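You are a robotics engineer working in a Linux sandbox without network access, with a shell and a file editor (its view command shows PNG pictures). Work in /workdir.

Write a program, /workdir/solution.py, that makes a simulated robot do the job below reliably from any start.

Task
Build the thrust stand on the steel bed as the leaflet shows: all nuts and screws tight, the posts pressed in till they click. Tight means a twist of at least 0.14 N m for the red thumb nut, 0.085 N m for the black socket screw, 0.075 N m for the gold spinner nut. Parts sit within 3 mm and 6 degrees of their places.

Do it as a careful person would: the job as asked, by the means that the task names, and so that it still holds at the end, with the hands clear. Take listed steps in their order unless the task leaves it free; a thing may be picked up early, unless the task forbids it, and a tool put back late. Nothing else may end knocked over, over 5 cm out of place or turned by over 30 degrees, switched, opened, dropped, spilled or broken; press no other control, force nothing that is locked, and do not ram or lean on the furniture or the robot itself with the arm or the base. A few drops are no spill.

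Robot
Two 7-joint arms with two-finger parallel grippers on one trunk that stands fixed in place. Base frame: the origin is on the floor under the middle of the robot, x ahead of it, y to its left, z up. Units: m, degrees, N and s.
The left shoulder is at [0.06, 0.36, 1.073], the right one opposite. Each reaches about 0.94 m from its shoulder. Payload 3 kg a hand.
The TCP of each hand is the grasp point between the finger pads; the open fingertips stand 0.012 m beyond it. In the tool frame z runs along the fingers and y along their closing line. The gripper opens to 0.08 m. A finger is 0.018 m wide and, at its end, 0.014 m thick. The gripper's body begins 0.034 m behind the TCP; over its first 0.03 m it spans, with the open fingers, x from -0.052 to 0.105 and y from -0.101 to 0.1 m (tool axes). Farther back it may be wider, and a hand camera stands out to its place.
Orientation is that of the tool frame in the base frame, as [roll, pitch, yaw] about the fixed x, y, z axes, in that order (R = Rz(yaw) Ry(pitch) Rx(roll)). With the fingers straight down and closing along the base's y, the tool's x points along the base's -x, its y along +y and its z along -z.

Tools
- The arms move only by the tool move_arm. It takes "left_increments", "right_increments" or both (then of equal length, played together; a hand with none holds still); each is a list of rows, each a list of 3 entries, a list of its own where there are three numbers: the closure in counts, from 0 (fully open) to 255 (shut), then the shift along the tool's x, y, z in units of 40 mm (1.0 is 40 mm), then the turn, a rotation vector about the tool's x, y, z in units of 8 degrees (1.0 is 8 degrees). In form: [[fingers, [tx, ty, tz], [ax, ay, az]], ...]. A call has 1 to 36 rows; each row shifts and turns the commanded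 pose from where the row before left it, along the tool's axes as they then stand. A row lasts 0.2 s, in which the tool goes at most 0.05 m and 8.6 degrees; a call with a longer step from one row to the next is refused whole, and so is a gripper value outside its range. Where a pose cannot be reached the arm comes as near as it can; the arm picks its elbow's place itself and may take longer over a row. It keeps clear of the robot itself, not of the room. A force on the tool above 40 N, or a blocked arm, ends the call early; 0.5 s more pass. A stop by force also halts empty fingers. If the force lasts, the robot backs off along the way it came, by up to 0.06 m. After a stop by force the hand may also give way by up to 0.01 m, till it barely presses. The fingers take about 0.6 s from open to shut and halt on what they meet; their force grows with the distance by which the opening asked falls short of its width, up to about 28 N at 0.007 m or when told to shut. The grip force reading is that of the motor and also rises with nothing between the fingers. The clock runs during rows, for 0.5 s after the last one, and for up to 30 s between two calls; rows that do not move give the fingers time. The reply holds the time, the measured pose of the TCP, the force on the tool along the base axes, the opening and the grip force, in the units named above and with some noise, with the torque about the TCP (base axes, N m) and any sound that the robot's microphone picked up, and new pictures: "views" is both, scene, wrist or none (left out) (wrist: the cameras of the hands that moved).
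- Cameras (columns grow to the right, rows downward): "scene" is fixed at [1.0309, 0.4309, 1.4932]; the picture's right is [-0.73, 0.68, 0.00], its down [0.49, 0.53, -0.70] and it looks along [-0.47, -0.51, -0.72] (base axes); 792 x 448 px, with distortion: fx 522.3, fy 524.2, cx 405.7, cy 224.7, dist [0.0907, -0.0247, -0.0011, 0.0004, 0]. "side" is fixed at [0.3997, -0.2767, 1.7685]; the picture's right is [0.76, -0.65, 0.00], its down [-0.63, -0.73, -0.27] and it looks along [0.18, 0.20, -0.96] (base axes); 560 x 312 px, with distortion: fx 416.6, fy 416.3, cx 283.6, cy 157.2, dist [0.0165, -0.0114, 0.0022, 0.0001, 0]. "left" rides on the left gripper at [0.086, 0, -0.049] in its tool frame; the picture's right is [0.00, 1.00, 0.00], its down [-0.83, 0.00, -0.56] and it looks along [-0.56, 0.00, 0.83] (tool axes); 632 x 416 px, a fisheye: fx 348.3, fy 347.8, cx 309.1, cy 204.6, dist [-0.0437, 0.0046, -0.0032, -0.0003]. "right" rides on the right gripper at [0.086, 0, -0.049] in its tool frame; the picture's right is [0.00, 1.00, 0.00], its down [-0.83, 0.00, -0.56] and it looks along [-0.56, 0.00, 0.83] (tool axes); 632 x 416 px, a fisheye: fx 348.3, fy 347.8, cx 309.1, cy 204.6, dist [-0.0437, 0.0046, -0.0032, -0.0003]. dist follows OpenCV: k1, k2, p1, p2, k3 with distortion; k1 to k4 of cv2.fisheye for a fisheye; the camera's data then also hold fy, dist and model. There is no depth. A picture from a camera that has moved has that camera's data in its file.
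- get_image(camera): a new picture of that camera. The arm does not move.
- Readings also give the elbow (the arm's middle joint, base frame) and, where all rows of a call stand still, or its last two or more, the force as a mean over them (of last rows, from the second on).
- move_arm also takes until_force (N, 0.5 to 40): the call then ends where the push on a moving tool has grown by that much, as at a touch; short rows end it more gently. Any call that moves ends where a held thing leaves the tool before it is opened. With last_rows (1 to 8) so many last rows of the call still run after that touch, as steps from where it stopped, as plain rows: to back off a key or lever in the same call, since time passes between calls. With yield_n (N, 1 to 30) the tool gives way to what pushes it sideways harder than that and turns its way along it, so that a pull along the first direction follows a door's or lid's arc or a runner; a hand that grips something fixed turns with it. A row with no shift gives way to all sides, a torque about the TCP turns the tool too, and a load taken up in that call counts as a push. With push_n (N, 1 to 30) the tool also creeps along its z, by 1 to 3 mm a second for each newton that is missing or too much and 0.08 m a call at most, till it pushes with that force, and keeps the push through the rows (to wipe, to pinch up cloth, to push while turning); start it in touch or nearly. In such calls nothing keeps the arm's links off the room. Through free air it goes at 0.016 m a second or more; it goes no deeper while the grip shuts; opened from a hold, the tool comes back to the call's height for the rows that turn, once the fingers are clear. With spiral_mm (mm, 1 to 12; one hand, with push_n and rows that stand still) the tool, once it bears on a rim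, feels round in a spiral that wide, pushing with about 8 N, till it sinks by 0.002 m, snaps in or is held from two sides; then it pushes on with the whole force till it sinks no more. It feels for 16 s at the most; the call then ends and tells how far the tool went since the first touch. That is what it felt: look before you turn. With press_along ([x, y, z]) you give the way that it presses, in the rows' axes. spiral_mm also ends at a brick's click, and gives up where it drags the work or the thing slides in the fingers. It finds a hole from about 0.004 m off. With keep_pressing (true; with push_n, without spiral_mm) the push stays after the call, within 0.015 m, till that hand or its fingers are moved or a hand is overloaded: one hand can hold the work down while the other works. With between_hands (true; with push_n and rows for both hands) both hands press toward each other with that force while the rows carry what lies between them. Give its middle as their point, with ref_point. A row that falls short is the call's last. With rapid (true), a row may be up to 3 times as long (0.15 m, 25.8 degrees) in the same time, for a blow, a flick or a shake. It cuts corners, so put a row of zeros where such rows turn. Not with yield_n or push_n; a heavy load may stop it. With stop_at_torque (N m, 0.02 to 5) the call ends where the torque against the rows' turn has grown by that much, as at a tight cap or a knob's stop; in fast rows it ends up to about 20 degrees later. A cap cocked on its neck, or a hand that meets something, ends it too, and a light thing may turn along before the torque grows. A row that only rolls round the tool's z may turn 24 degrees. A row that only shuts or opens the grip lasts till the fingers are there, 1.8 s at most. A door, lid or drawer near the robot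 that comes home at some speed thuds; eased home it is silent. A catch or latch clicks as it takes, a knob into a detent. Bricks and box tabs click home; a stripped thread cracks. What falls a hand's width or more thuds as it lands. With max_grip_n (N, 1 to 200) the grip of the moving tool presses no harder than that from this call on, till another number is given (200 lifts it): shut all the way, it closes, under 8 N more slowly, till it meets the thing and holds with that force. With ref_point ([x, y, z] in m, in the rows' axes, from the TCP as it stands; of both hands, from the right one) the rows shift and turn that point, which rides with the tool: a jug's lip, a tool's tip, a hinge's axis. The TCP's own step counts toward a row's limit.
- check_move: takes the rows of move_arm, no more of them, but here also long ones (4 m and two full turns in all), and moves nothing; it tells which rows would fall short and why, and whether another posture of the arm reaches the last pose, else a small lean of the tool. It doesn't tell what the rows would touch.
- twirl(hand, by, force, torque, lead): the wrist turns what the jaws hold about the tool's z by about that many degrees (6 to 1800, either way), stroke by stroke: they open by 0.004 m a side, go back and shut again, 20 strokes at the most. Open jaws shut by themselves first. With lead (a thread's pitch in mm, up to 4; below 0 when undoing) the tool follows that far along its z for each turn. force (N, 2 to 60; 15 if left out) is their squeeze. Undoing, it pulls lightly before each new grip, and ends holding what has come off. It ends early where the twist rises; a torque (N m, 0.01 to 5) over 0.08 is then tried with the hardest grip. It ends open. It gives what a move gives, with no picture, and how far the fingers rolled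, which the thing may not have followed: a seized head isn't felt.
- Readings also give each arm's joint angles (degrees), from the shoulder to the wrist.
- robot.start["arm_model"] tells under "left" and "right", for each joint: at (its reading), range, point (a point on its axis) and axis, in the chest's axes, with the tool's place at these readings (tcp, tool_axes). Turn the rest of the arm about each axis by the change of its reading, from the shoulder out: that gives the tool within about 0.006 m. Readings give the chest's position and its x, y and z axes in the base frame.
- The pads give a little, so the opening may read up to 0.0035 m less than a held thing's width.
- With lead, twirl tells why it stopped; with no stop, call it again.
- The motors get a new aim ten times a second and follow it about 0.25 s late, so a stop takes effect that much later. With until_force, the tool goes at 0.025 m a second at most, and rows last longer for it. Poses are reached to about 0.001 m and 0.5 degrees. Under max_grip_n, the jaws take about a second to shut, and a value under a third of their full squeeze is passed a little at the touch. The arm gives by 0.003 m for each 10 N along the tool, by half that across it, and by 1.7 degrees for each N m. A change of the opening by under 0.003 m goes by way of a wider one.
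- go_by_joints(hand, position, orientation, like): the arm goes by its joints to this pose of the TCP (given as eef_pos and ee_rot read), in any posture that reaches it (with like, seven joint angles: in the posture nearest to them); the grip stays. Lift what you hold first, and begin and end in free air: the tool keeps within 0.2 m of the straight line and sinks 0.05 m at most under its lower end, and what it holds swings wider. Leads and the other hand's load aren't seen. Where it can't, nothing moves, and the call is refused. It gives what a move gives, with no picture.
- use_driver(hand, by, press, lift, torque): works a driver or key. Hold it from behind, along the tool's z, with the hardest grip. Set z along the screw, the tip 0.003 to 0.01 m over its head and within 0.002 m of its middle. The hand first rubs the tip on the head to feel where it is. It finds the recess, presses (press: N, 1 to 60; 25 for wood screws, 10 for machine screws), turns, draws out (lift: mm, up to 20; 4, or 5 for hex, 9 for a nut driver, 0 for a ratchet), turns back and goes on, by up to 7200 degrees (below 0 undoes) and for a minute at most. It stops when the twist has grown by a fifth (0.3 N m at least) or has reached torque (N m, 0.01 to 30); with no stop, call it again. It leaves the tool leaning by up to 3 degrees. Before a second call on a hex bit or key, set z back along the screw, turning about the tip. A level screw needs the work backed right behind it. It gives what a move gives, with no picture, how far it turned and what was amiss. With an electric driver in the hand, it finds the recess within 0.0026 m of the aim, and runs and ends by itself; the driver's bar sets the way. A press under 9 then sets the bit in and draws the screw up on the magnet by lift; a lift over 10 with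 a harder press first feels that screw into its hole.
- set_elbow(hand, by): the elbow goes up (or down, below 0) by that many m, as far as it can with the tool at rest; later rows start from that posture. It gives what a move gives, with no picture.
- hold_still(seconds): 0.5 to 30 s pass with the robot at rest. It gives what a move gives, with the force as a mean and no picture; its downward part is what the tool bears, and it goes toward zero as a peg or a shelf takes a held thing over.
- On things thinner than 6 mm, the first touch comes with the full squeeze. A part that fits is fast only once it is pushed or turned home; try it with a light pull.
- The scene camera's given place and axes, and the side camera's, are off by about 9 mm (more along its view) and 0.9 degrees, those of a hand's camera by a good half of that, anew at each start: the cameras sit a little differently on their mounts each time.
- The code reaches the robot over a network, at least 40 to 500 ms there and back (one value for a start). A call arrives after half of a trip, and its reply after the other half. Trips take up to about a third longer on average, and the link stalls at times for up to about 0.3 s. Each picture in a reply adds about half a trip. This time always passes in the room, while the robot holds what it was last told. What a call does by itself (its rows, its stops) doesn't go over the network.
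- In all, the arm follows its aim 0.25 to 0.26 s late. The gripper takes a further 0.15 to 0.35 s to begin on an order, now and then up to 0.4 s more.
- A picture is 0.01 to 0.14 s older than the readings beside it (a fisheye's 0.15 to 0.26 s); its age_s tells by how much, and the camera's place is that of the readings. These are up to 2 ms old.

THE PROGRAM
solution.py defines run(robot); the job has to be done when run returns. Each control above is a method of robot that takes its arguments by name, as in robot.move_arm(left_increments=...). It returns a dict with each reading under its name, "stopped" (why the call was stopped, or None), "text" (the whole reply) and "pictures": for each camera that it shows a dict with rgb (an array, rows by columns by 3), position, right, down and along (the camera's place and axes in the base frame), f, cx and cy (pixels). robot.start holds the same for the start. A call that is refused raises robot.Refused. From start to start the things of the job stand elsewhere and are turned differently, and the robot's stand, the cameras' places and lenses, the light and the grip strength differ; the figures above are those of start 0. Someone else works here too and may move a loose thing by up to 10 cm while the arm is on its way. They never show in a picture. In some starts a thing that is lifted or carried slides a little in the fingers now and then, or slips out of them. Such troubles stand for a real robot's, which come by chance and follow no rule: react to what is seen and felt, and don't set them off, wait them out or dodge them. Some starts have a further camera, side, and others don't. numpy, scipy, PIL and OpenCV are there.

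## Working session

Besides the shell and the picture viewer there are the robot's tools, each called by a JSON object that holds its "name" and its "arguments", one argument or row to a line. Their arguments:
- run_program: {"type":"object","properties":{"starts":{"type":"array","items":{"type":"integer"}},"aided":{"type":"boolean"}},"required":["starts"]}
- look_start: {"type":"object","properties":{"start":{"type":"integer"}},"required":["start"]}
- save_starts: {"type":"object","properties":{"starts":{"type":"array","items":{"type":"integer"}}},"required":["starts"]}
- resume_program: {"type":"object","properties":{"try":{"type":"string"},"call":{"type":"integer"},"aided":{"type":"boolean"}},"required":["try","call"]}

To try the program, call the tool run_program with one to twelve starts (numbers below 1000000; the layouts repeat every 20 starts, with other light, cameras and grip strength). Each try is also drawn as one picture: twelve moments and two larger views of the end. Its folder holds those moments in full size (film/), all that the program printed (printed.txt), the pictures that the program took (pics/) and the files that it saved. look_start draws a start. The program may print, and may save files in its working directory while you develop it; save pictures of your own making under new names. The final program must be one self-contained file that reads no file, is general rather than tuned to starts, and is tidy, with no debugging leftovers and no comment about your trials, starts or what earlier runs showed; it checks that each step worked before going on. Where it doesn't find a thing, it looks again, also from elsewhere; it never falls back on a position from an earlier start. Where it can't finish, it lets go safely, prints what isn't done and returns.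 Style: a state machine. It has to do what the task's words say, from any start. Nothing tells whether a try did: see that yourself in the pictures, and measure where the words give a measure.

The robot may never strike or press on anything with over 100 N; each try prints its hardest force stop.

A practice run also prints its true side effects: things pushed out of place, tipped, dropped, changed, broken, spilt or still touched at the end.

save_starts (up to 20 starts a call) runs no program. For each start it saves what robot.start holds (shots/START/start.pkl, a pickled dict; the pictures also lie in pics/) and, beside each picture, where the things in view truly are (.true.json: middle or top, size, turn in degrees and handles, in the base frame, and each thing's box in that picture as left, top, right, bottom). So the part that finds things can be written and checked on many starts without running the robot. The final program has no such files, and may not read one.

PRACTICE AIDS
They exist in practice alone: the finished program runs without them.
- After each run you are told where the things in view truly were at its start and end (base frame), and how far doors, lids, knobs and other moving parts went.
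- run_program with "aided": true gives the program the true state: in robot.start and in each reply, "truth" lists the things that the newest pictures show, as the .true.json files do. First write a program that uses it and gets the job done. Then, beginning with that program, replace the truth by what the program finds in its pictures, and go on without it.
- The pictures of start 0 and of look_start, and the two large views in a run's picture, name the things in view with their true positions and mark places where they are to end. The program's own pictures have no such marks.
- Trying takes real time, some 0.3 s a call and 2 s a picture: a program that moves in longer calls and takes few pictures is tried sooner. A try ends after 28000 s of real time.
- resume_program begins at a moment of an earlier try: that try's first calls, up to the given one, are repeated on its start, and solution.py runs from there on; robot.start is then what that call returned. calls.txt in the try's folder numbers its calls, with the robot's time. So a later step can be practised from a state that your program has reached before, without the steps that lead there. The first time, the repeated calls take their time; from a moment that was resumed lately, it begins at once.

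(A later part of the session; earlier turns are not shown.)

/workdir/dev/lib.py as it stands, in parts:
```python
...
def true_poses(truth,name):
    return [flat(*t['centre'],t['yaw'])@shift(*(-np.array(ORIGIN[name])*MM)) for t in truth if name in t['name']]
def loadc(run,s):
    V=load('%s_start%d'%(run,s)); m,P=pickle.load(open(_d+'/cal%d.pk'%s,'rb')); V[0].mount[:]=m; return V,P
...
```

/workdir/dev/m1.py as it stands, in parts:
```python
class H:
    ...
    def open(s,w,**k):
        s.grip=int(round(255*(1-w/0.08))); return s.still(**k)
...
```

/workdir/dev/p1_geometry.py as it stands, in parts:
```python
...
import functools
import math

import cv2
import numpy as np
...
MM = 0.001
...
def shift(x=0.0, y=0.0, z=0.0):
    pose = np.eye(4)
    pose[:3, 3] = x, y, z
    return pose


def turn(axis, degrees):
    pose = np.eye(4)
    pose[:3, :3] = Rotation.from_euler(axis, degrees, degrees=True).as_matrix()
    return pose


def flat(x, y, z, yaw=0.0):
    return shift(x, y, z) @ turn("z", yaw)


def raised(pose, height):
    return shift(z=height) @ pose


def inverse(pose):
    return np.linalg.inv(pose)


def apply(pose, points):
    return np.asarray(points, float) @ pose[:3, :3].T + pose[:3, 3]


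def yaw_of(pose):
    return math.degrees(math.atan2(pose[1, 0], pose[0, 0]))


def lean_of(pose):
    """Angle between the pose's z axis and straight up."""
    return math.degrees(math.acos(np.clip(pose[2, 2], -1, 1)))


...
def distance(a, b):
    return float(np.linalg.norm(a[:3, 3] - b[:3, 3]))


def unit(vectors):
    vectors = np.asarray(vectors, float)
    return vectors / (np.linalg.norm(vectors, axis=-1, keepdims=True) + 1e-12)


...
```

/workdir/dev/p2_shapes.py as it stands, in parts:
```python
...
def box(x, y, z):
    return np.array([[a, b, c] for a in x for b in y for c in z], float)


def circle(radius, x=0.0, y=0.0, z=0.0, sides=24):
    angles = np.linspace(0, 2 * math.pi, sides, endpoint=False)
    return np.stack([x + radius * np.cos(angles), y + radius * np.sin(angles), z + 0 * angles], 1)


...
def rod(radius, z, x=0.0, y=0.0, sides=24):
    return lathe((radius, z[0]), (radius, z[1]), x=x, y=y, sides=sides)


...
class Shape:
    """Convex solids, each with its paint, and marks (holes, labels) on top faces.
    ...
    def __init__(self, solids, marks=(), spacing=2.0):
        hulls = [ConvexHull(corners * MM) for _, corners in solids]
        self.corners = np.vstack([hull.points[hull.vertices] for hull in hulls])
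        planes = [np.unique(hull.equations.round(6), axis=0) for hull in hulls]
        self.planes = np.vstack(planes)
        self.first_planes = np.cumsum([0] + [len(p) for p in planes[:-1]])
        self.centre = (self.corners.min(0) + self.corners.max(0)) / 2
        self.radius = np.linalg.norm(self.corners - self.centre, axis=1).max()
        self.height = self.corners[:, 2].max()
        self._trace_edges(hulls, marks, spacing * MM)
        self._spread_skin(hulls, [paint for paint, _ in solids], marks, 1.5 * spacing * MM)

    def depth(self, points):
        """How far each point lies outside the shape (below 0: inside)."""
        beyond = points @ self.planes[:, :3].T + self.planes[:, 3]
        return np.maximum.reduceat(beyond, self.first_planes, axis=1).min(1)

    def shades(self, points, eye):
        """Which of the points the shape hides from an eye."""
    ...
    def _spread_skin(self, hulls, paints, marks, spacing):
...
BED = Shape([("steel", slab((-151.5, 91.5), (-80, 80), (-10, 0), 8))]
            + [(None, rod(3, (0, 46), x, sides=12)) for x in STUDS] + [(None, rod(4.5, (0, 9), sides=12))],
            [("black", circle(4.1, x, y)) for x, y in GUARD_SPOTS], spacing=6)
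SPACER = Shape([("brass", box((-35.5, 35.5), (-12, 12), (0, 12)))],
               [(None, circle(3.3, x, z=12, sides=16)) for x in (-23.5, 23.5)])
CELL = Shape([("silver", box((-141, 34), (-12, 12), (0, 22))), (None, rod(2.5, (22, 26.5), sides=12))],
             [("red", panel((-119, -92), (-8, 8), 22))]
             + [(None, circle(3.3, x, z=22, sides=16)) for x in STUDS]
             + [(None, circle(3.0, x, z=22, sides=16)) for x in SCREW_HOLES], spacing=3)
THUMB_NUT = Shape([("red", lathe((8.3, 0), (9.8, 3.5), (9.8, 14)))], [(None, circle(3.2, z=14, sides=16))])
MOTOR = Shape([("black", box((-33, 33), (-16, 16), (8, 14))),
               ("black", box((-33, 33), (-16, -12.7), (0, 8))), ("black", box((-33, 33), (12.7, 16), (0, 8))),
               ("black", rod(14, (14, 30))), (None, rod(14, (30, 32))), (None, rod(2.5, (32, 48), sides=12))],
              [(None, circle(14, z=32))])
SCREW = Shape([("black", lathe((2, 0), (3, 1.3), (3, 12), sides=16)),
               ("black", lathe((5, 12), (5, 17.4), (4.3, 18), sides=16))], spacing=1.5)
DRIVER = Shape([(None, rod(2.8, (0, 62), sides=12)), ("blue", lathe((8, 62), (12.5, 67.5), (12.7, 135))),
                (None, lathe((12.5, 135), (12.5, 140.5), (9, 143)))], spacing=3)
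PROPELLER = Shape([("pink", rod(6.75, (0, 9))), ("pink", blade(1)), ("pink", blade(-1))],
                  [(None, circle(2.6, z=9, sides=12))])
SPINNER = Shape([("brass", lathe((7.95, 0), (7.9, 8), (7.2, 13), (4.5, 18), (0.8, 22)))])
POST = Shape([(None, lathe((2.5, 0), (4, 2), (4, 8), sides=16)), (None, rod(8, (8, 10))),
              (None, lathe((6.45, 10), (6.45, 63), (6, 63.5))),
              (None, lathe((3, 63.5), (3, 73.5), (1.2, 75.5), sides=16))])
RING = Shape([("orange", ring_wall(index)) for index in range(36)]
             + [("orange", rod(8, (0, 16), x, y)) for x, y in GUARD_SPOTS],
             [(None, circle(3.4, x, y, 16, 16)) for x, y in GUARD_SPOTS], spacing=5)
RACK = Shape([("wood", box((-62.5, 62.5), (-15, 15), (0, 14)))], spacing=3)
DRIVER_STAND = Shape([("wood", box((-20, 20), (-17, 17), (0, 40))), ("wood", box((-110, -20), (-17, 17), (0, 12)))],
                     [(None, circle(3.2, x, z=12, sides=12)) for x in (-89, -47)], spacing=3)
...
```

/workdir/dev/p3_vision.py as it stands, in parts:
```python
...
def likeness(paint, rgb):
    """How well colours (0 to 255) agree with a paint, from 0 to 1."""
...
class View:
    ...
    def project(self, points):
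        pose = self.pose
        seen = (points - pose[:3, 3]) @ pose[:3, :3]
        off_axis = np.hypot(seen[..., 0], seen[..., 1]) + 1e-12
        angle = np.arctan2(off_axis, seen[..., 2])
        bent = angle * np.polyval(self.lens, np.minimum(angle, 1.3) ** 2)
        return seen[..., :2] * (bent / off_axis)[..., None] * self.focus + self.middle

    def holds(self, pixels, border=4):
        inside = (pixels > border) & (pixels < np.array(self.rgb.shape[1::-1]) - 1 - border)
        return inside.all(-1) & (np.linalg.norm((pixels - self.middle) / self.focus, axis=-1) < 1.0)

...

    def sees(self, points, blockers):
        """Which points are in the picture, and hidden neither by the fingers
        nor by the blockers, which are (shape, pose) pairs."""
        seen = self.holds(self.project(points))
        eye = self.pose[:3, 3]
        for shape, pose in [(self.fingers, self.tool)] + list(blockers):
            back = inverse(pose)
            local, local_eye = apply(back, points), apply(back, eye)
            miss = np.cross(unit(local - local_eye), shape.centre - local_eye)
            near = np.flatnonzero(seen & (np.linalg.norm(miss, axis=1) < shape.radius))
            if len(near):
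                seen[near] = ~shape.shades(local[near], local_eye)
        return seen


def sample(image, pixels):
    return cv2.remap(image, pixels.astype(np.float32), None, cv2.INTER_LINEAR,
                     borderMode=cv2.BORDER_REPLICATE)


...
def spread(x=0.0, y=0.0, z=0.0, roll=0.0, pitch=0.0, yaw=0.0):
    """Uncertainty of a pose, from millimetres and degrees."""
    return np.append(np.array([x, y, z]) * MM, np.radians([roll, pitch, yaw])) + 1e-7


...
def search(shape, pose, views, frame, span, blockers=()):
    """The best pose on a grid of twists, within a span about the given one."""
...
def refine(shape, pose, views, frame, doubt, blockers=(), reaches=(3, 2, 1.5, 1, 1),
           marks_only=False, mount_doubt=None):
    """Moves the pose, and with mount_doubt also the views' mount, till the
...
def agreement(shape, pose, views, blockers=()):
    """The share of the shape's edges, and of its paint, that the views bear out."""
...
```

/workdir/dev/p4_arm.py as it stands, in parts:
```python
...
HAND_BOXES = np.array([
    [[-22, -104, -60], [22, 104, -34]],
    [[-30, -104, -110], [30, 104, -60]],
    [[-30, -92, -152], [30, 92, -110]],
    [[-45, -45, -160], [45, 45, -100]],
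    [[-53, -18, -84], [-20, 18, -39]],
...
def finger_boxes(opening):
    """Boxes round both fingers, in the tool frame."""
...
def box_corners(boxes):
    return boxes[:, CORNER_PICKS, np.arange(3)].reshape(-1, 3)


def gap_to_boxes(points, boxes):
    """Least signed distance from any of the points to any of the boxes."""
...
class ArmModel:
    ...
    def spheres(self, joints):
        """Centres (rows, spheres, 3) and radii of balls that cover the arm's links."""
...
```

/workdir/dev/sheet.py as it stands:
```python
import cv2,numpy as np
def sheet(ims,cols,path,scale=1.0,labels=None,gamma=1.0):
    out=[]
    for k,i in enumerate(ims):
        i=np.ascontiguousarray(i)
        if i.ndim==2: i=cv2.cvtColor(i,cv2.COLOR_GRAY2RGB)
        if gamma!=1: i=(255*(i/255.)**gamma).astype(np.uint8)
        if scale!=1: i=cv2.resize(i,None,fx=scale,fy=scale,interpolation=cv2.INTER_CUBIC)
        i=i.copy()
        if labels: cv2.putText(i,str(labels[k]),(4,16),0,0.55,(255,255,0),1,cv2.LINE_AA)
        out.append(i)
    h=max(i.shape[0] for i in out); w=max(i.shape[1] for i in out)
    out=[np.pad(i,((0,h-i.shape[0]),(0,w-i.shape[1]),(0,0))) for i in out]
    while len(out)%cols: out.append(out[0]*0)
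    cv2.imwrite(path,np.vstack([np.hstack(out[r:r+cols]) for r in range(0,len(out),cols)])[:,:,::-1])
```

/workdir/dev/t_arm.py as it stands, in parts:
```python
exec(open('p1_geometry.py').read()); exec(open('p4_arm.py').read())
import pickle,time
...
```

View /workdir/v/a.png

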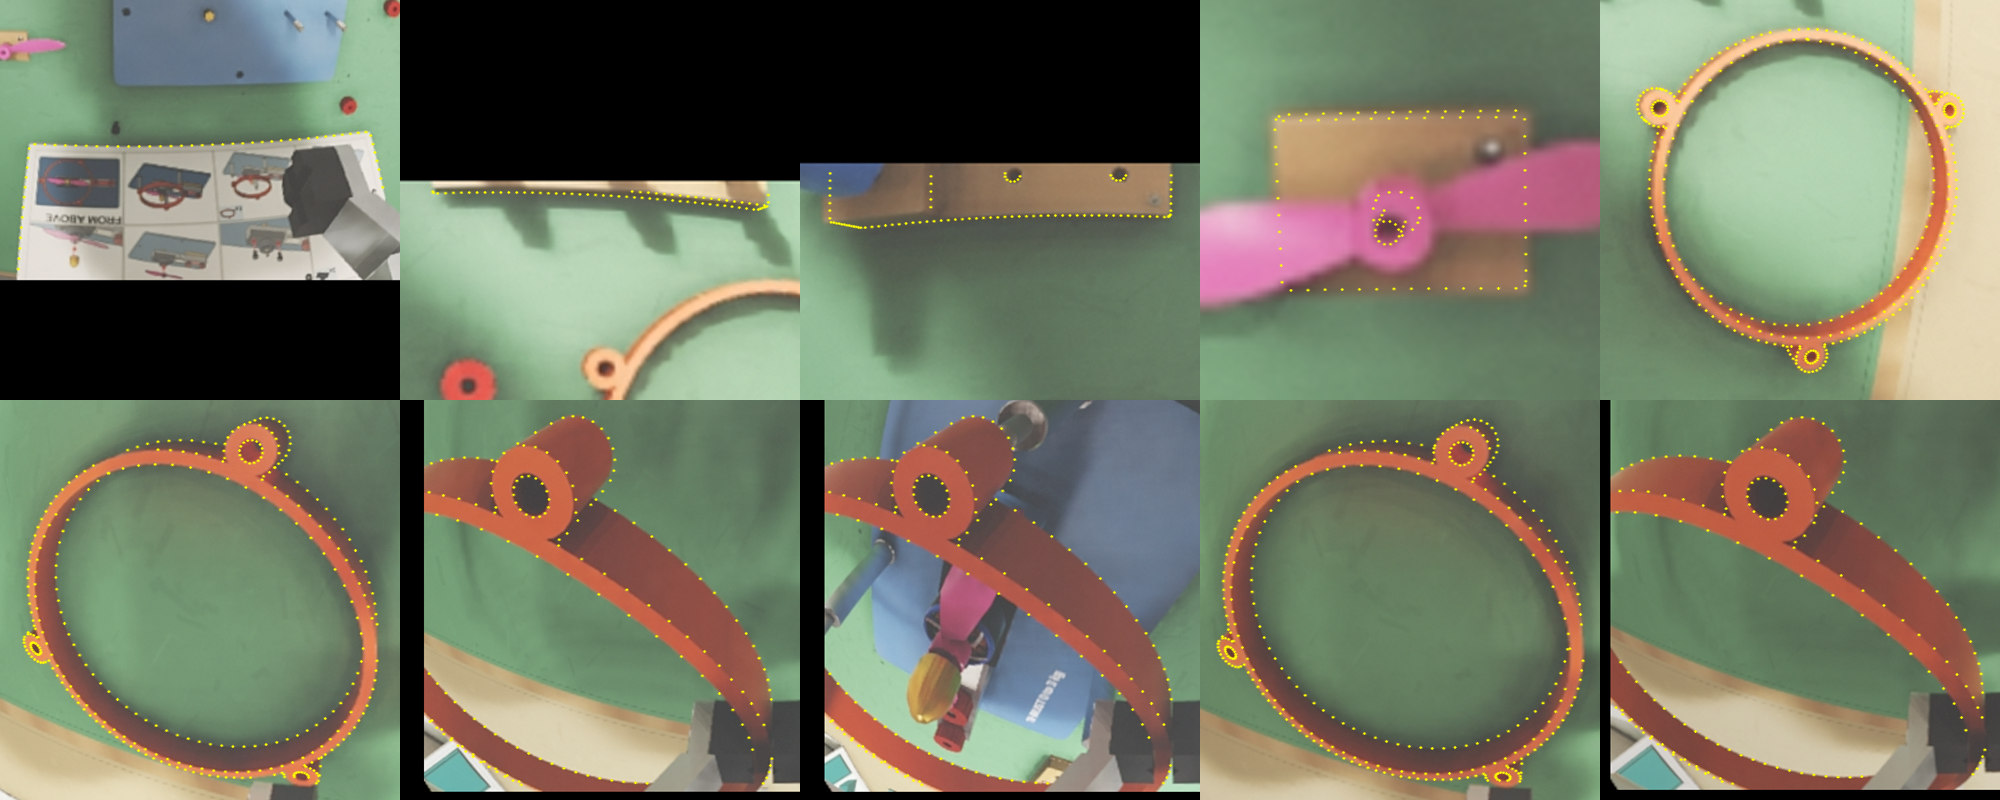

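```bash
cd /workdir/dev; python3 - <<'EOF'
s=open('p2_shapes.py').read()
i=s.index('DRIVER_STAND = ')
s=s[:i]+'''DRIVER_STAND = Shape([("wood", box((-22, 22), (-17, 17), (0, 40))), ("wood", box((-112, -22), (-17, 17), (0, 14)))],
                     [(None, circle(3.2, x, z=14, sides=12)) for x in (-91, -49)], spacing=3)
PROPELLER_STAND = Shape([("wood", box((-21, 21), (-15, 15), (0, 6))), (None, rod(4, (6, 13), sides=12)),
                         (None, rod(2, (13, 26), sides=12))], spacing=3)
LEAFLET = Shape([("white", np.vstack([box((0, 4), (-210, 210), [5]), box((152, 156), (-210, 210), [265])])),
                 (None, np.vstack([box((10, 190), (-205, 205), [0]), box([154], (-205, 205), [255])]))],
                spacing=12)


@dataclass(eq=False)
class Kind:
    """A sort of thing. Lengths are in millimetres, in the shape's own frame."""
    name: str
    shape: Shape
    level: float             # height of the outline that shows from above
    period: float = 0.0      # it looks the same after such a turn; 0: round
    grips: tuple = ()        # (point between the pads, yaw of the closing line, width)
    falls: tuple = ()        # (roll, pitch) of the other ways it can lie
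    two_sided: bool = False  # upside down is as good as upright
    rights_itself: float = 0.0   # lean from which it settles upright when let go


def round_grip(height, width):
    return (((0, 0, height), 90, width),)


WALL_GRIPS = tuple(((71.4 * math.cos(math.radians(angle)), 71.4 * math.sin(math.radians(angle)), 11), angle, 4.5)
                   for angle in (60, 180, 300, 35, 155, 275, 85, 205, 325))
KINDS = {kind.name: kind for kind in (
    Kind("bed", BED, 0, 360),
    Kind("leaflet", LEAFLET, 5, 360),
    Kind("rack", RACK, 14, 180),
    Kind("driver stand", DRIVER_STAND, 14, 360),
    Kind("propeller stand", PROPELLER_STAND, 6, 180),
    Kind("spacer", SPACER, 12, 180, (((0, 0, 11), 90, 24), ((0, 0, 6), 0, 71)), ((90, 0),), True, 35),
    Kind("load cell", CELL, 22, 360, (((-53.5, 0, 12), 90, 24),), ((90, 0), (-90, 0)), False, 25),
    Kind("thumb nut", THUMB_NUT, 14, 0, round_grip(10.5, 20), ((0, 90), (0, 180)), False, 25),
    Kind("motor", MOTOR, 14, 180, (((0, 0, 12), 90, 32), ((0, 0, 12), 0, 66)), ((90, 0),), False, 20),
    Kind("screw", SCREW, 17, 0, round_grip(17.5, 10), ((0, 81), (0, 180)), False, 4),
    Kind("driver", DRIVER, 143, 0, round_grip(113, 25), ((0, 90),)),
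    Kind("propeller", PROPELLER, 5, 180, (((0, 0, 8.5), 90, 13.5),), ((180, 0),), False, 40),
    Kind("spinner nut", SPINNER, 12, 0, round_grip(10, 16), ((0, 92),), False, 24),
    Kind("post", POST, 63, 0, round_grip(45, 13), ((0, 92),)),
    Kind("guard ring", RING, 16, 120, WALL_GRIPS, (), True, 40),
)}


@dataclass(eq=False)
class Thing:
    kind: Kind
    pose: np.ndarray = None

    @property
    def centre(self):
        return apply(self.pose, self.kind.shape.centre)
'''
s=s.replace('''        self._spread_skin(hulls, [paint for paint, _ in solids], marks, 1.5 * spacing * MM)
''','''        self._spread_skin(hulls, [paint for paint, _ in solids], marks, 1.5 * spacing * MM)
        outermost = np.vstack([self.corners, self.points])
        self.probes = outermost[np.unique(np.round(outermost / (4 * MM)), axis=0, return_index=True)[1]]
''')
open('p2_shapes.py','w').write(s)
s=open('p1_geometry.py').read()
s=s.replace('import math\n','import math\nfrom dataclasses import dataclass\n')
open('p1_geometry.py','w').write(s)
s=open('p3_vision.py').read()
s=s.replace('''    def sees(self, points, blockers):''','''    def clear_of_fingers(self, pixels):
        clear = np.ones(self.rgb.shape[:2], np.float32)
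        for corners in apply(self.tool, self.fingers.corners).reshape(-1, 8, 3):
            cv2.fillConvexPoly(clear, cv2.convexHull(self.project(corners).astype(np.int32)), 0)
        return sample(cv2.erode(clear, np.ones((15, 15))), pixels)

    def sees(self, points, blockers):''')
s+='''

def nearest_views(point, views, count=3):
    showing = [view for view in views if view.sees(point[None], ())[0]]
    return sorted(showing, key=lambda view: np.linalg.norm(view.pose[:3, 3] - point))[:count]


# --------------------------------------------------------------------------
# Searching the bench
# --------------------------------------------------------------------------

class TopView:
    """Several views laid over each other in one level plane; rows run along y."""

    def __init__(self, views, area, height, step):
        self.step = step
        self.xs, self.ys = (np.arange(low, high, step) for low, high in area)
        grid = np.stack(np.broadcast_arrays(self.xs[None], self.ys[:, None], height), -1)
        self.layers, self.weights = [], []
        for view in views:
            pixels = view.project(grid)
            rise = view.pose[2, 3] - height
            sharpness = (rise / np.linalg.norm(grid - view.pose[:3, 3], axis=-1)) ** 6 / rise ** 2
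            smooth = cv2.GaussianBlur(view.rgb.astype(np.float32), (0, 0), 0.35 * step * view.focus[0] / rise)
            self.layers.append(sample(smooth, pixels))
            self.weights.append(sharpness * view.holds(pixels) * view.clear_of_fingers(pixels))
        self.weights = (self.weights / (np.sum(self.weights, 0) + 1e-3)).astype(np.float32)

    def blend(self, measure):
        return sum(weight * measure(layer) for layer, weight in zip(self.layers, self.weights))

    def paint(self, name):
        return self.blend(lambda layer: likeness(name, layer)).astype(np.float32)


def resting(shape, roll=0.0, pitch=0.0):
    """Pose of a shape that lies, so turned, on the plane z = 0 with its middle over the origin."""
    pose = turn("y", pitch) @ turn("x", roll)
    x, y, _ = apply(pose, shape.centre)
    return shift(-x, -y, -apply(pose, shape.corners)[:, 2].min()) @ pose


def likely_spots(shape, rest, level, yaws, views, area, count):
    """Poses (the rest pose, shifted and turned) that make the shape's outline at
    a level, and its main paint, agree best with the views."""
    step = float(np.clip(shape.radius / 28, 1.5 * MM, 5 * MM))
    top = TopView(views, area, level, step)
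    above = apply(inverse(rest), [0, 0, 10.0])
    facing = shape.faces @ unit(above)
    points, skin = apply(rest, shape.points), apply(rest, shape.skin)
    shown = ((facing.max(1) > 0.01) & (shape.sharp | (facing.min(1) <= 0.01))
             & (np.abs(points[:, 2] - level) < 9 * MM) & ~shape.shades(shape.points, above))
    names, counts = np.unique(shape.paints[shape.paints != ""], return_counts=True)
    paint = names[counts.argmax()] if len(names) else None
    painted = (shape.paints == paint) & (np.abs(skin[:, 2] - level) < 25 * MM) & ~shape.shades(shape.skin, above)
    edges = cv2.GaussianBlur(top.blend(edge_field).view(np.float32).reshape(len(top.ys), -1, 2), (0, 0), 0.7)
    maps = [edges[..., 0], edges[..., 1]] + ([top.paint(paint)] if painted.any() else [])
    half = int(np.linalg.norm(skin[:, :2], axis=1).max() / step) + 6

    def stamp(spots, values, yaw):
        kernel = np.zeros((2 * half + 1, 2 * half + 1), np.float32)
        columns, rows = (np.round(apply(turn("z", yaw), spots)[:, :2] / step).astype(int) + half).T
        np.add.at(kernel, (rows, columns), values)
        return kernel

    best, best_yaw = np.full(maps[0].shape, -1.0), np.zeros(maps[0].shape)
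    for yaw in yaws:
        along = shape.along[shown] @ (turn("z", yaw) @ rest)[:2, :3].T
        wanted = -(along[:, 0] + 1j * along[:, 1]) ** 2 / max(shown.sum(), 1)
        kernels = [stamp(points[shown], wanted.real, yaw), stamp(points[shown], wanted.imag, yaw)]
        inside, whole = stamp(skin[painted], 1, yaw) > 0, np.uint8(stamp(skin, 1, yaw) > 0)
        around = cv2.dilate(whole, np.ones((9, 9))) - cv2.dilate(whole, np.ones((5, 5)))
        kernels.append(np.float32(0.5 * inside / max(inside.sum(), 1) - 0.4 * around / around.sum()))
        response = sum(cv2.filter2D(image, -1, kernel, borderType=cv2.BORDER_CONSTANT)
                       for image, kernel in zip(maps, kernels))
        best_yaw[response > best] = yaw
        best = np.maximum(best, response)
    rows, columns = np.nonzero(best >= cv2.dilate(best, np.ones((9, 9))))
    order = np.argsort(-best[rows, columns])[:count]
    return [flat(top.xs[column], top.ys[row], 0, best_yaw[row, column]) @ rest
            for row, column in zip(rows[order], columns[order])]


def upright_frame(shape, pose):
    return shift(*apply(pose, shape.centre))


def merit(shape, pose, views, blockers=()):
    edges, paint = agreement(shape, pose, views, blockers)
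    return edges * (0.4 + 0.6 * min(1.0, paint / 0.6))


def settle_on(kind, pose, views, blockers, span_mm, rise_mm=0.0):
    """Fits a thing that lies flat near the given pose; gives its pose and merit."""
    shape = kind.shape
    turns = kind.period > 0 or 30 < lean_of(pose) < 150
    span_degrees = min(12.0, math.degrees(span_mm * MM / shape.radius)) * turns
    pose = search(shape, pose, views, upright_frame(shape, pose),
                  spread(span_mm, span_mm, yaw=span_degrees), blockers)
    pose = refine(shape, pose, views, upright_frame(shape, pose), spread(3, 3, rise_mm, yaw=5 * turns), blockers)
    return pose, merit(shape, pose, views, blockers)
'''
open('p3_vision.py','w').write(s)
EOF
cat > p5_bench.py <<'EOF'


# --------------------------------------------------------------------------
# The bench: what is known to stand where
# --------------------------------------------------------------------------

USUAL_BENCH_HEIGHT = 0.74
BENCH_BORDER = 24 * MM
FINGER_ROOM, HAND_ROOM, ARM_ROOM = 1.2 * MM, 5 * MM, 5 * MM
SURE_MERIT, LEAST_MERIT = 0.42, 0.25


class Bench:
    def __init__(self):
        self.height = USUAL_BENCH_HEIGHT
        self.wall = None
        self.things = []

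    def add(self, name, pose=None):
        self.things.append(Thing(KINDS[name], pose))
        return self.things[-1]

    def known(self, skip=None):
        return [thing for thing in self.things if thing.pose is not None and thing is not skip]

    def blockers(self, skip=None):
        return [(thing.kind.shape, thing.pose) for thing in self.known(skip)]

    def near(self, point, reach, skip=None):
        return [thing for thing in self.known(skip)
                if np.linalg.norm(thing.centre - point) < reach + thing.kind.shape.radius]

    def gaps(self, points, things):
        """Distance of each point from the bench top, the wall and the things."""
        gaps = points[:, 2] - self.height
        if self.wall is not None:
            gaps = np.minimum(gaps, points[:, 1] - np.polyval(self.wall, points[:, 0]))
        for thing in things:
            gaps = np.minimum(gaps, thing.kind.shape.depth(apply(inverse(thing.pose), points)))
        return gaps

    def hand_slack(self, tool, opening):
        """Spare room of the fingers, and of the rest of the hand, at a tool pose."""
        slack = []
        for boxes, room in ((finger_boxes(opening), FINGER_ROOM), (HAND_BOXES, HAND_ROOM)):
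            corners = apply(tool, box_corners(boxes))
            middle = corners.mean(0)
            reach = np.linalg.norm(corners - middle, axis=1).max() + 30 * MM
            things = self.near(middle, reach)
            points = np.vstack([np.empty((0, 3))] + [apply(thing.pose, thing.kind.shape.probes) for thing in things])
            points = apply(inverse(tool), points[np.linalg.norm(points - middle, axis=1) < reach])
            slack.append(min(gap_to_boxes(points, boxes), self.gaps(corners, things).min()) - room)
        return slack

    def arm_slack(self, arm, joints):
        centres, radii = arm.spheres(joints)
        tall = [thing for thing in self.known() if thing.kind.shape.height > 100 * MM]
        return (self.gaps(centres.reshape(-1, 3), tall).reshape(len(joints), -1) - radii).min(1) - ARM_ROOM

    def thing_gap(self, shape, pose, skip=None):
        """Least distance from a shape at a pose to the known things."""
        things = self.near(apply(pose, shape.centre), shape.radius + 60 * MM, skip)
        gaps = [1.0]
        for thing in things:
            between = inverse(thing.pose) @ pose
            gaps.append(thing.kind.shape.depth(apply(between, shape.probes)).min())
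            gaps.append(shape.depth(apply(inverse(between), thing.kind.shape.probes)).min())
        return min(gaps)

    def find_wall(self, views, area):
        """The bench stands against a wall on the right, just beyond its mat."""
        top = TopView(views, area, self.height, 2 * MM)
        mat = cv2.morphologyEx(np.uint8(top.paint("green") > 0.5), cv2.MORPH_OPEN, np.ones((7, 7)))
        columns = np.flatnonzero(mat.sum(0) > 20)
        if len(columns) < 50:
            return False
        xs, ys = top.xs[columns], top.ys[mat[:, columns].argmax(0)]
        line = [0.0, np.percentile(ys, 25)]
        for tolerance in (15 * MM, 6 * MM, 3 * MM):
            close = np.abs(ys - np.polyval(line, xs)) < tolerance
            if close.sum() > 20:
                line = np.polyfit(xs[close], ys[close], 1)
        self.wall = np.array(line) - [0, BENCH_BORDER]
        self.mat_front = xs[0]
        return True

    def detect(self, kind, views, area, support=None, fall=(0, 0), count=5):
        """Where things of a kind may lie that are not known yet: (merit, pose), best first."""
        shape = kind.shape
        rest = raised(resting(shape, *fall), self.height if support is None else support)
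        if fall == (0, 0):
            level, period = rest[2, 3] + kind.level * MM, kind.period
        else:
            level, period = np.percentile(apply(rest, shape.points)[:, 2], 70), 360 * (fall != (0, 180))
        stride = np.clip(math.degrees(5 * MM / shape.radius), 5, 20)
        yaws = np.linspace(0, period, max(1, round(period / stride)), endpoint=False)
        if kind.name == "leaflet":
            yaws = np.arange(-30, 31, 2.5)
        found = []
        for spot in likely_spots(shape, rest, level, yaws, views, area, count):
            frame = upright_frame(shape, spot)
            turned = frame @ turn("z", 180) @ inverse(frame) @ spot
            for pose in [spot, turned][:1 + (period == 360 and kind.name != "leaflet")]:
                seeing = nearest_views(frame[:3, 3], views) or views
                if self.thing_gap(shape, pose) > -4 * MM:
                    pose, score = settle_on(kind, pose, seeing, self.blockers(), max(4, shape.radius / MM / 12))
                    if self.thing_gap(shape, pose) > -2 * MM:
                        found.append((score, pose))
        return sorted(found, key=lambda entry: -entry[0])
EOF
cat > t8.py <<'EOF'
from lib import *
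NM={'bed':'bed','guard ring':'guard ring','load cell':'cell','motor':'motor','spacer':'block','propeller':'propeller','thumb nut':'thumb','spinner nut':'spinner','screw':'screw'}
for s in (1,2,5):
    V,B=loadc('010',s); V=V[:6]; tr=[t for v in V for t in v.truth]
    W=Bench(); W.height=B[2,3]-0.01; c=apply(B,BED.centre); area=((c[0]-.33,c[0]+.33),(c[1]-.48,c[1]+.55))
    t0=time.time(); W.find_wall(V,area); print(s,'wall',(np.polyval(W.wall,[.4,.8])-c[1])*1e3,W.mat_front-c[0],round(time.time()-t0,1))
    for n,k in (('bed',1),('leaflet',1),('driver stand',1),('rack',1),('guard ring',1),('load cell',1),('motor',1),('spacer',1),('propeller',1),('thumb nut',2),('spinner nut',1),('screw',2)):
        t0=time.time(); F=W.detect(KINDS[n],V[:1] if n=='bed' else V,area,W.height+0.013 if n=='propeller' else None)
        e=[]
        for sc,P in F[:k]:
            W.add(n,P)
            e.append(round(min([distance(P,T) for T in true_poses(tr,NM[n])]+[9])*1e3,1) if n in NM else ((P[:2,3]-c[:2])*1e3).round().tolist()+[round(yaw_of(P))])
        print('  ',n,e,np.array([f[0] for f in F[:k+2]]),round(time.time()-t0,1))
EOF
OMP_NUM_THREADS=1 python3 t8.py
```

```text
1 wall [-382.5  -381.33] -0.23599999999999993 0.2
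   bed [0.9] [0.81 0.45 0.26] 1.0
   leaflet [[162.0, -10.0, 0]] [0.91] 0.5
   driver stand [[-80.0, -282.0, -90]] [0.68 0.39 0.38] 2.4
   rack [[-182.0, -367.0, 0]] [0.53 0.42 0.41] 1.3
   guard ring [0.9] [0.82 0.11] 0.7
   load cell [1.3] [0.7  0.57] 1.3
   motor [0.7] [0.63 0.14] 1.7
   spacer [0.8] [0.81 0.48] 1.6
   propeller [0.6] [0.68 0.16 0.15] 1.4
   thumb nut [0.8, 0.9] [0.85 0.84] 1.0
   spinner nut [0.8] [0.61] 0.8
   screw [0.8] [0.79] 0.6
2 wall [-384.1  -381.44] -0.23599999999999993 0.1
   bed [1.2] [0.76 0.42 0.24] 0.8
   leaflet [[188.0, -12.0, -6]] [0.88] 0.4
   driver stand [[-79.0, -282.0, -90]] [0.67 0.37 0.36] 2.2
   rack [[-180.0, -369.0, 0]] [0.3  0.27 0.27] 1.3
   guard ring [1.3] [0.78 0.08 0.07] 0.8
   load cell [0.8] [0.61 0.5 ] 1.1
   motor [1.2] [0.49 0.14 0.14] 1.7
   spacer [1.4] [0.66] 1.4
   propeller [1.7] [0.66 0.15 0.15] 1.3
   thumb nut [1.2, 1.4] [0.8  0.75] 1.1
   spinner nut [] [] 0.8
   screw [1.6, 1.0] [0.73 0.61 0.2 ] 0.9
5 wall [-382.41 -383.29] -0.23599999999999993 0.1
   bed [0.4] [0.83 0.47 0.25] 0.9
   leaflet [[204.0, -90.0, 10]] [0.78 0.37] 0.4
   driver stand [[-80.0, -282.0, -90]] [0.47 0.24 0.22] 2.3
   rack [[52.0, -369.0, 0]] [0.32 0.3  0.3 ] 1.3
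   guard ring [0.8] [0.81 0.07 0.06] 0.8
   load cell [0.5] [0.68 0.56] 1.2
   motor [0.5] [0.64 0.14 0.14] 1.8
   spacer [0.4] [0.87 0.5  0.44] 1.8
   propeller [1.6] [0.67 0.16 0.15] 1.4
   thumb nut [0.7, 0.7] [0.81 0.76] 1.0
   spinner nut [0.5] [0.63 0.38] 1.0
   screw [0.7, 0.8] [0.77 0.72] 0.7
```

```bash
cd /workdir && ls -la . dev runs | head -120
```

```text
.:
total 60
drwxr-xr-x  9 agent agent  4096 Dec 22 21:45 .
drwxr-xr-x 22 root  root   4096 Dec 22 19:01 ..
drwxr-xr-x  2 agent agent  4096 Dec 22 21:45 __pycache__
drwxr-xr-x  2 agent agent  4096 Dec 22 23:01 dev
drwxr-xr-x  2 agent agent  4096 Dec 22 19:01 pics
drwxr-xr-x 22 agent agent  4096 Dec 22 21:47 runs
drwxr-xr-x 22 agent agent  4096 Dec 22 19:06 shots
-rw-r--r--  1 agent agent 19594 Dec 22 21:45 solution.py
drwxr-xr-x  3 agent agent  4096 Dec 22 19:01 start0
drwxr-xr-x  2 agent agent  4096 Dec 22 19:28 v

dev:
total 236
drwxr-xr-x 2 agent agent  4096 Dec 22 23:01 .
drwxr-xr-x 9 agent agent  4096 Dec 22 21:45 ..
-rw-r--r-- 1 agent agent  1938 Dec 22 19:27 ba0.py
-rw-r--r-- 1 agent agent  2028 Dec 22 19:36 ba1.py
-rw-r--r-- 1 agent agent  1865 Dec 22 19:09 base.py
-rw-r--r-- 1 agent agent   440 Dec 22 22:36 cal1.pk
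-rw-r--r-- 1 agent agent   440 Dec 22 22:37 cal11.pk
-rw-r--r-- 1 agent agent   440 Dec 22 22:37 cal111.pk
-rw-r--r-- 1 agent agent   440 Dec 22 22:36 cal2.pk
-rw-r--r-- 1 agent agent   440 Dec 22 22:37 cal31.pk
-rw-r--r-- 1 agent agent   440 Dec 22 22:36 cal5.pk
-rw-r--r-- 1 agent agent   440 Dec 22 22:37 cal51.pk
-rw-r--r-- 1 agent agent   440 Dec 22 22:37 cal71.pk
-rw-r--r-- 1 agent agent   440 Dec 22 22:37 cal91.pk
-rw-r--r-- 1 agent agent  2301 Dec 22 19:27 cam.py
-rw-r--r-- 1 agent agent   913 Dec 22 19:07 e1.py
-rw-r--r-- 1 agent agent  1401 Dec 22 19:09 e2.py
-rw-r--r-- 1 agent agent  1545 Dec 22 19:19 e3.py
-rw-r--r-- 1 agent agent   310 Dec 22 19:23 e4.py
-rw-r--r-- 1 agent agent  1920 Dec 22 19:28 e5.py
-rw-r--r-- 1 agent agent   853 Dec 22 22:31 e6.py
-rw-r--r-- 1 agent agent   176 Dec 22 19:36 fix11.npy
-rwxr-xr-x 1 agent agent   321 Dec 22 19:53 lg.sh
-rw-r--r-- 1 agent agent  1964 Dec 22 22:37 lib.py
-rw-r--r-- 1 agent agent  3532 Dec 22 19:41 m1.py
-rw-r--r-- 1 agent agent  1399 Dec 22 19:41 m1a.py
-rw-r--r-- 1 agent agent  2648 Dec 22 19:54 m1b.py
-rw-r--r-- 1 agent agent  1829 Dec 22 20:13 m1c.py
-rw-r--r-- 1 agent agent   775 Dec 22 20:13 m1d.py
-rw-r--r-- 1 agent agent  1143 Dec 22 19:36 m2.py
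-rw-r--r-- 1 agent agent  1159 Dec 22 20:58 m3.py
-rw-r--r-- 1 agent agent  6640 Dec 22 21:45 m4.py
-rw-r--r-- 1 agent agent  2138 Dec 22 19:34 meas.py
-rw-r--r-- 1 agent agent  2168 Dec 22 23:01 p1_geometry.py
-rw-r--r-- 1 agent agent 11573 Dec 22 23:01 p2_shapes.py
-rw-r--r-- 1 agent agent 18081 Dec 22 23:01 p3_vision.py
-rw-r--r-- 1 agent agent  5982 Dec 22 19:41 p4_arm.py
-rw-r--r-- 1 agent agent  5298 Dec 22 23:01 p5_bench.py
-rw-r--r-- 1 agent agent   788 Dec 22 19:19 sheet.py
-rw-r--r-- 1 agent agent   832 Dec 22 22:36 t1.py
-rw-r--r-- 1 agent agent   562 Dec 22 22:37 t2.py
-rw-r--r-- 1 agent agent   720 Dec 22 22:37 t3.py
-rw-r--r-- 1 agent agent  2924 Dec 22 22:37 t4.py
-rw-r--r-- 1 agent agent   613 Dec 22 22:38 t5.py
-rw-r--r-- 1 agent agent   796 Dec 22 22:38 t6.py
-rw-r--r-- 1 agent agent  1087 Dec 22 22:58 t7.py
-rw-r--r-- 1 agent agent  1145 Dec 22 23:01 t8.py
-rw-r--r-- 1 agent agent   490 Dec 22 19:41 t_arm.py
-rw-r--r-- 1 agent agent  1360 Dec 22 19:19 tap.py
-rw-r--r-- 1 agent agent   696 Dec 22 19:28 wall.py

runs:
total 88
drwxr-xr-x 22 agent agent 4096 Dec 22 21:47 .
drwxr-xr-x  9 agent agent 4096 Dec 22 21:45 ..
drwxr-xr-x  4 agent agent 4096 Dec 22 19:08 002_start11
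drwxr-xr-x  4 agent agent 4096 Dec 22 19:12 003_start11
drwxr-xr-x  4 agent agent 4096 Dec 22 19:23 004_start11
drwxr-xr-x  3 agent agent 4096 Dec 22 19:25 005_start11
drwxr-xr-x  4 agent agent 4096 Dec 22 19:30 006_start11
drwxr-xr-x  4 agent agent 4096 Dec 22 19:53 007_start11
drwxr-xr-x  4 agent agent 4096 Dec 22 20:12 008_start11
drwxr-xr-x  4 agent agent 4096 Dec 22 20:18 009_start11
drwxr-xr-x  4 agent agent 4096 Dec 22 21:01 010_start0
drwxr-xr-x  4 agent agent 4096 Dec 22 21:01 010_start1
drwxr-xr-x  4 agent agent 4096 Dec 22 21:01 010_start2
drwxr-xr-x  4 agent agent 4096 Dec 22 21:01 010_start3
drwxr-xr-x  4 agent agent 4096 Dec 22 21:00 010_start4
drwxr-xr-x  4 agent agent 4096 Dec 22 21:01 010_start5
drwxr-xr-x  4 agent agent 4096 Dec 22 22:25 011_start11
drwxr-xr-x  4 agent agent 4096 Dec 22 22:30 011_start111
drwxr-xr-x  4 agent agent 4096 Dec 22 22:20 011_start31
drwxr-xr-x  4 agent agent 4096 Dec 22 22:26 011_start51
drwxr-xr-x  4 agent agent 4096 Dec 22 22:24 011_start71
drwxr-xr-x  4 agent agent 4096 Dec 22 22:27 011_start91
```

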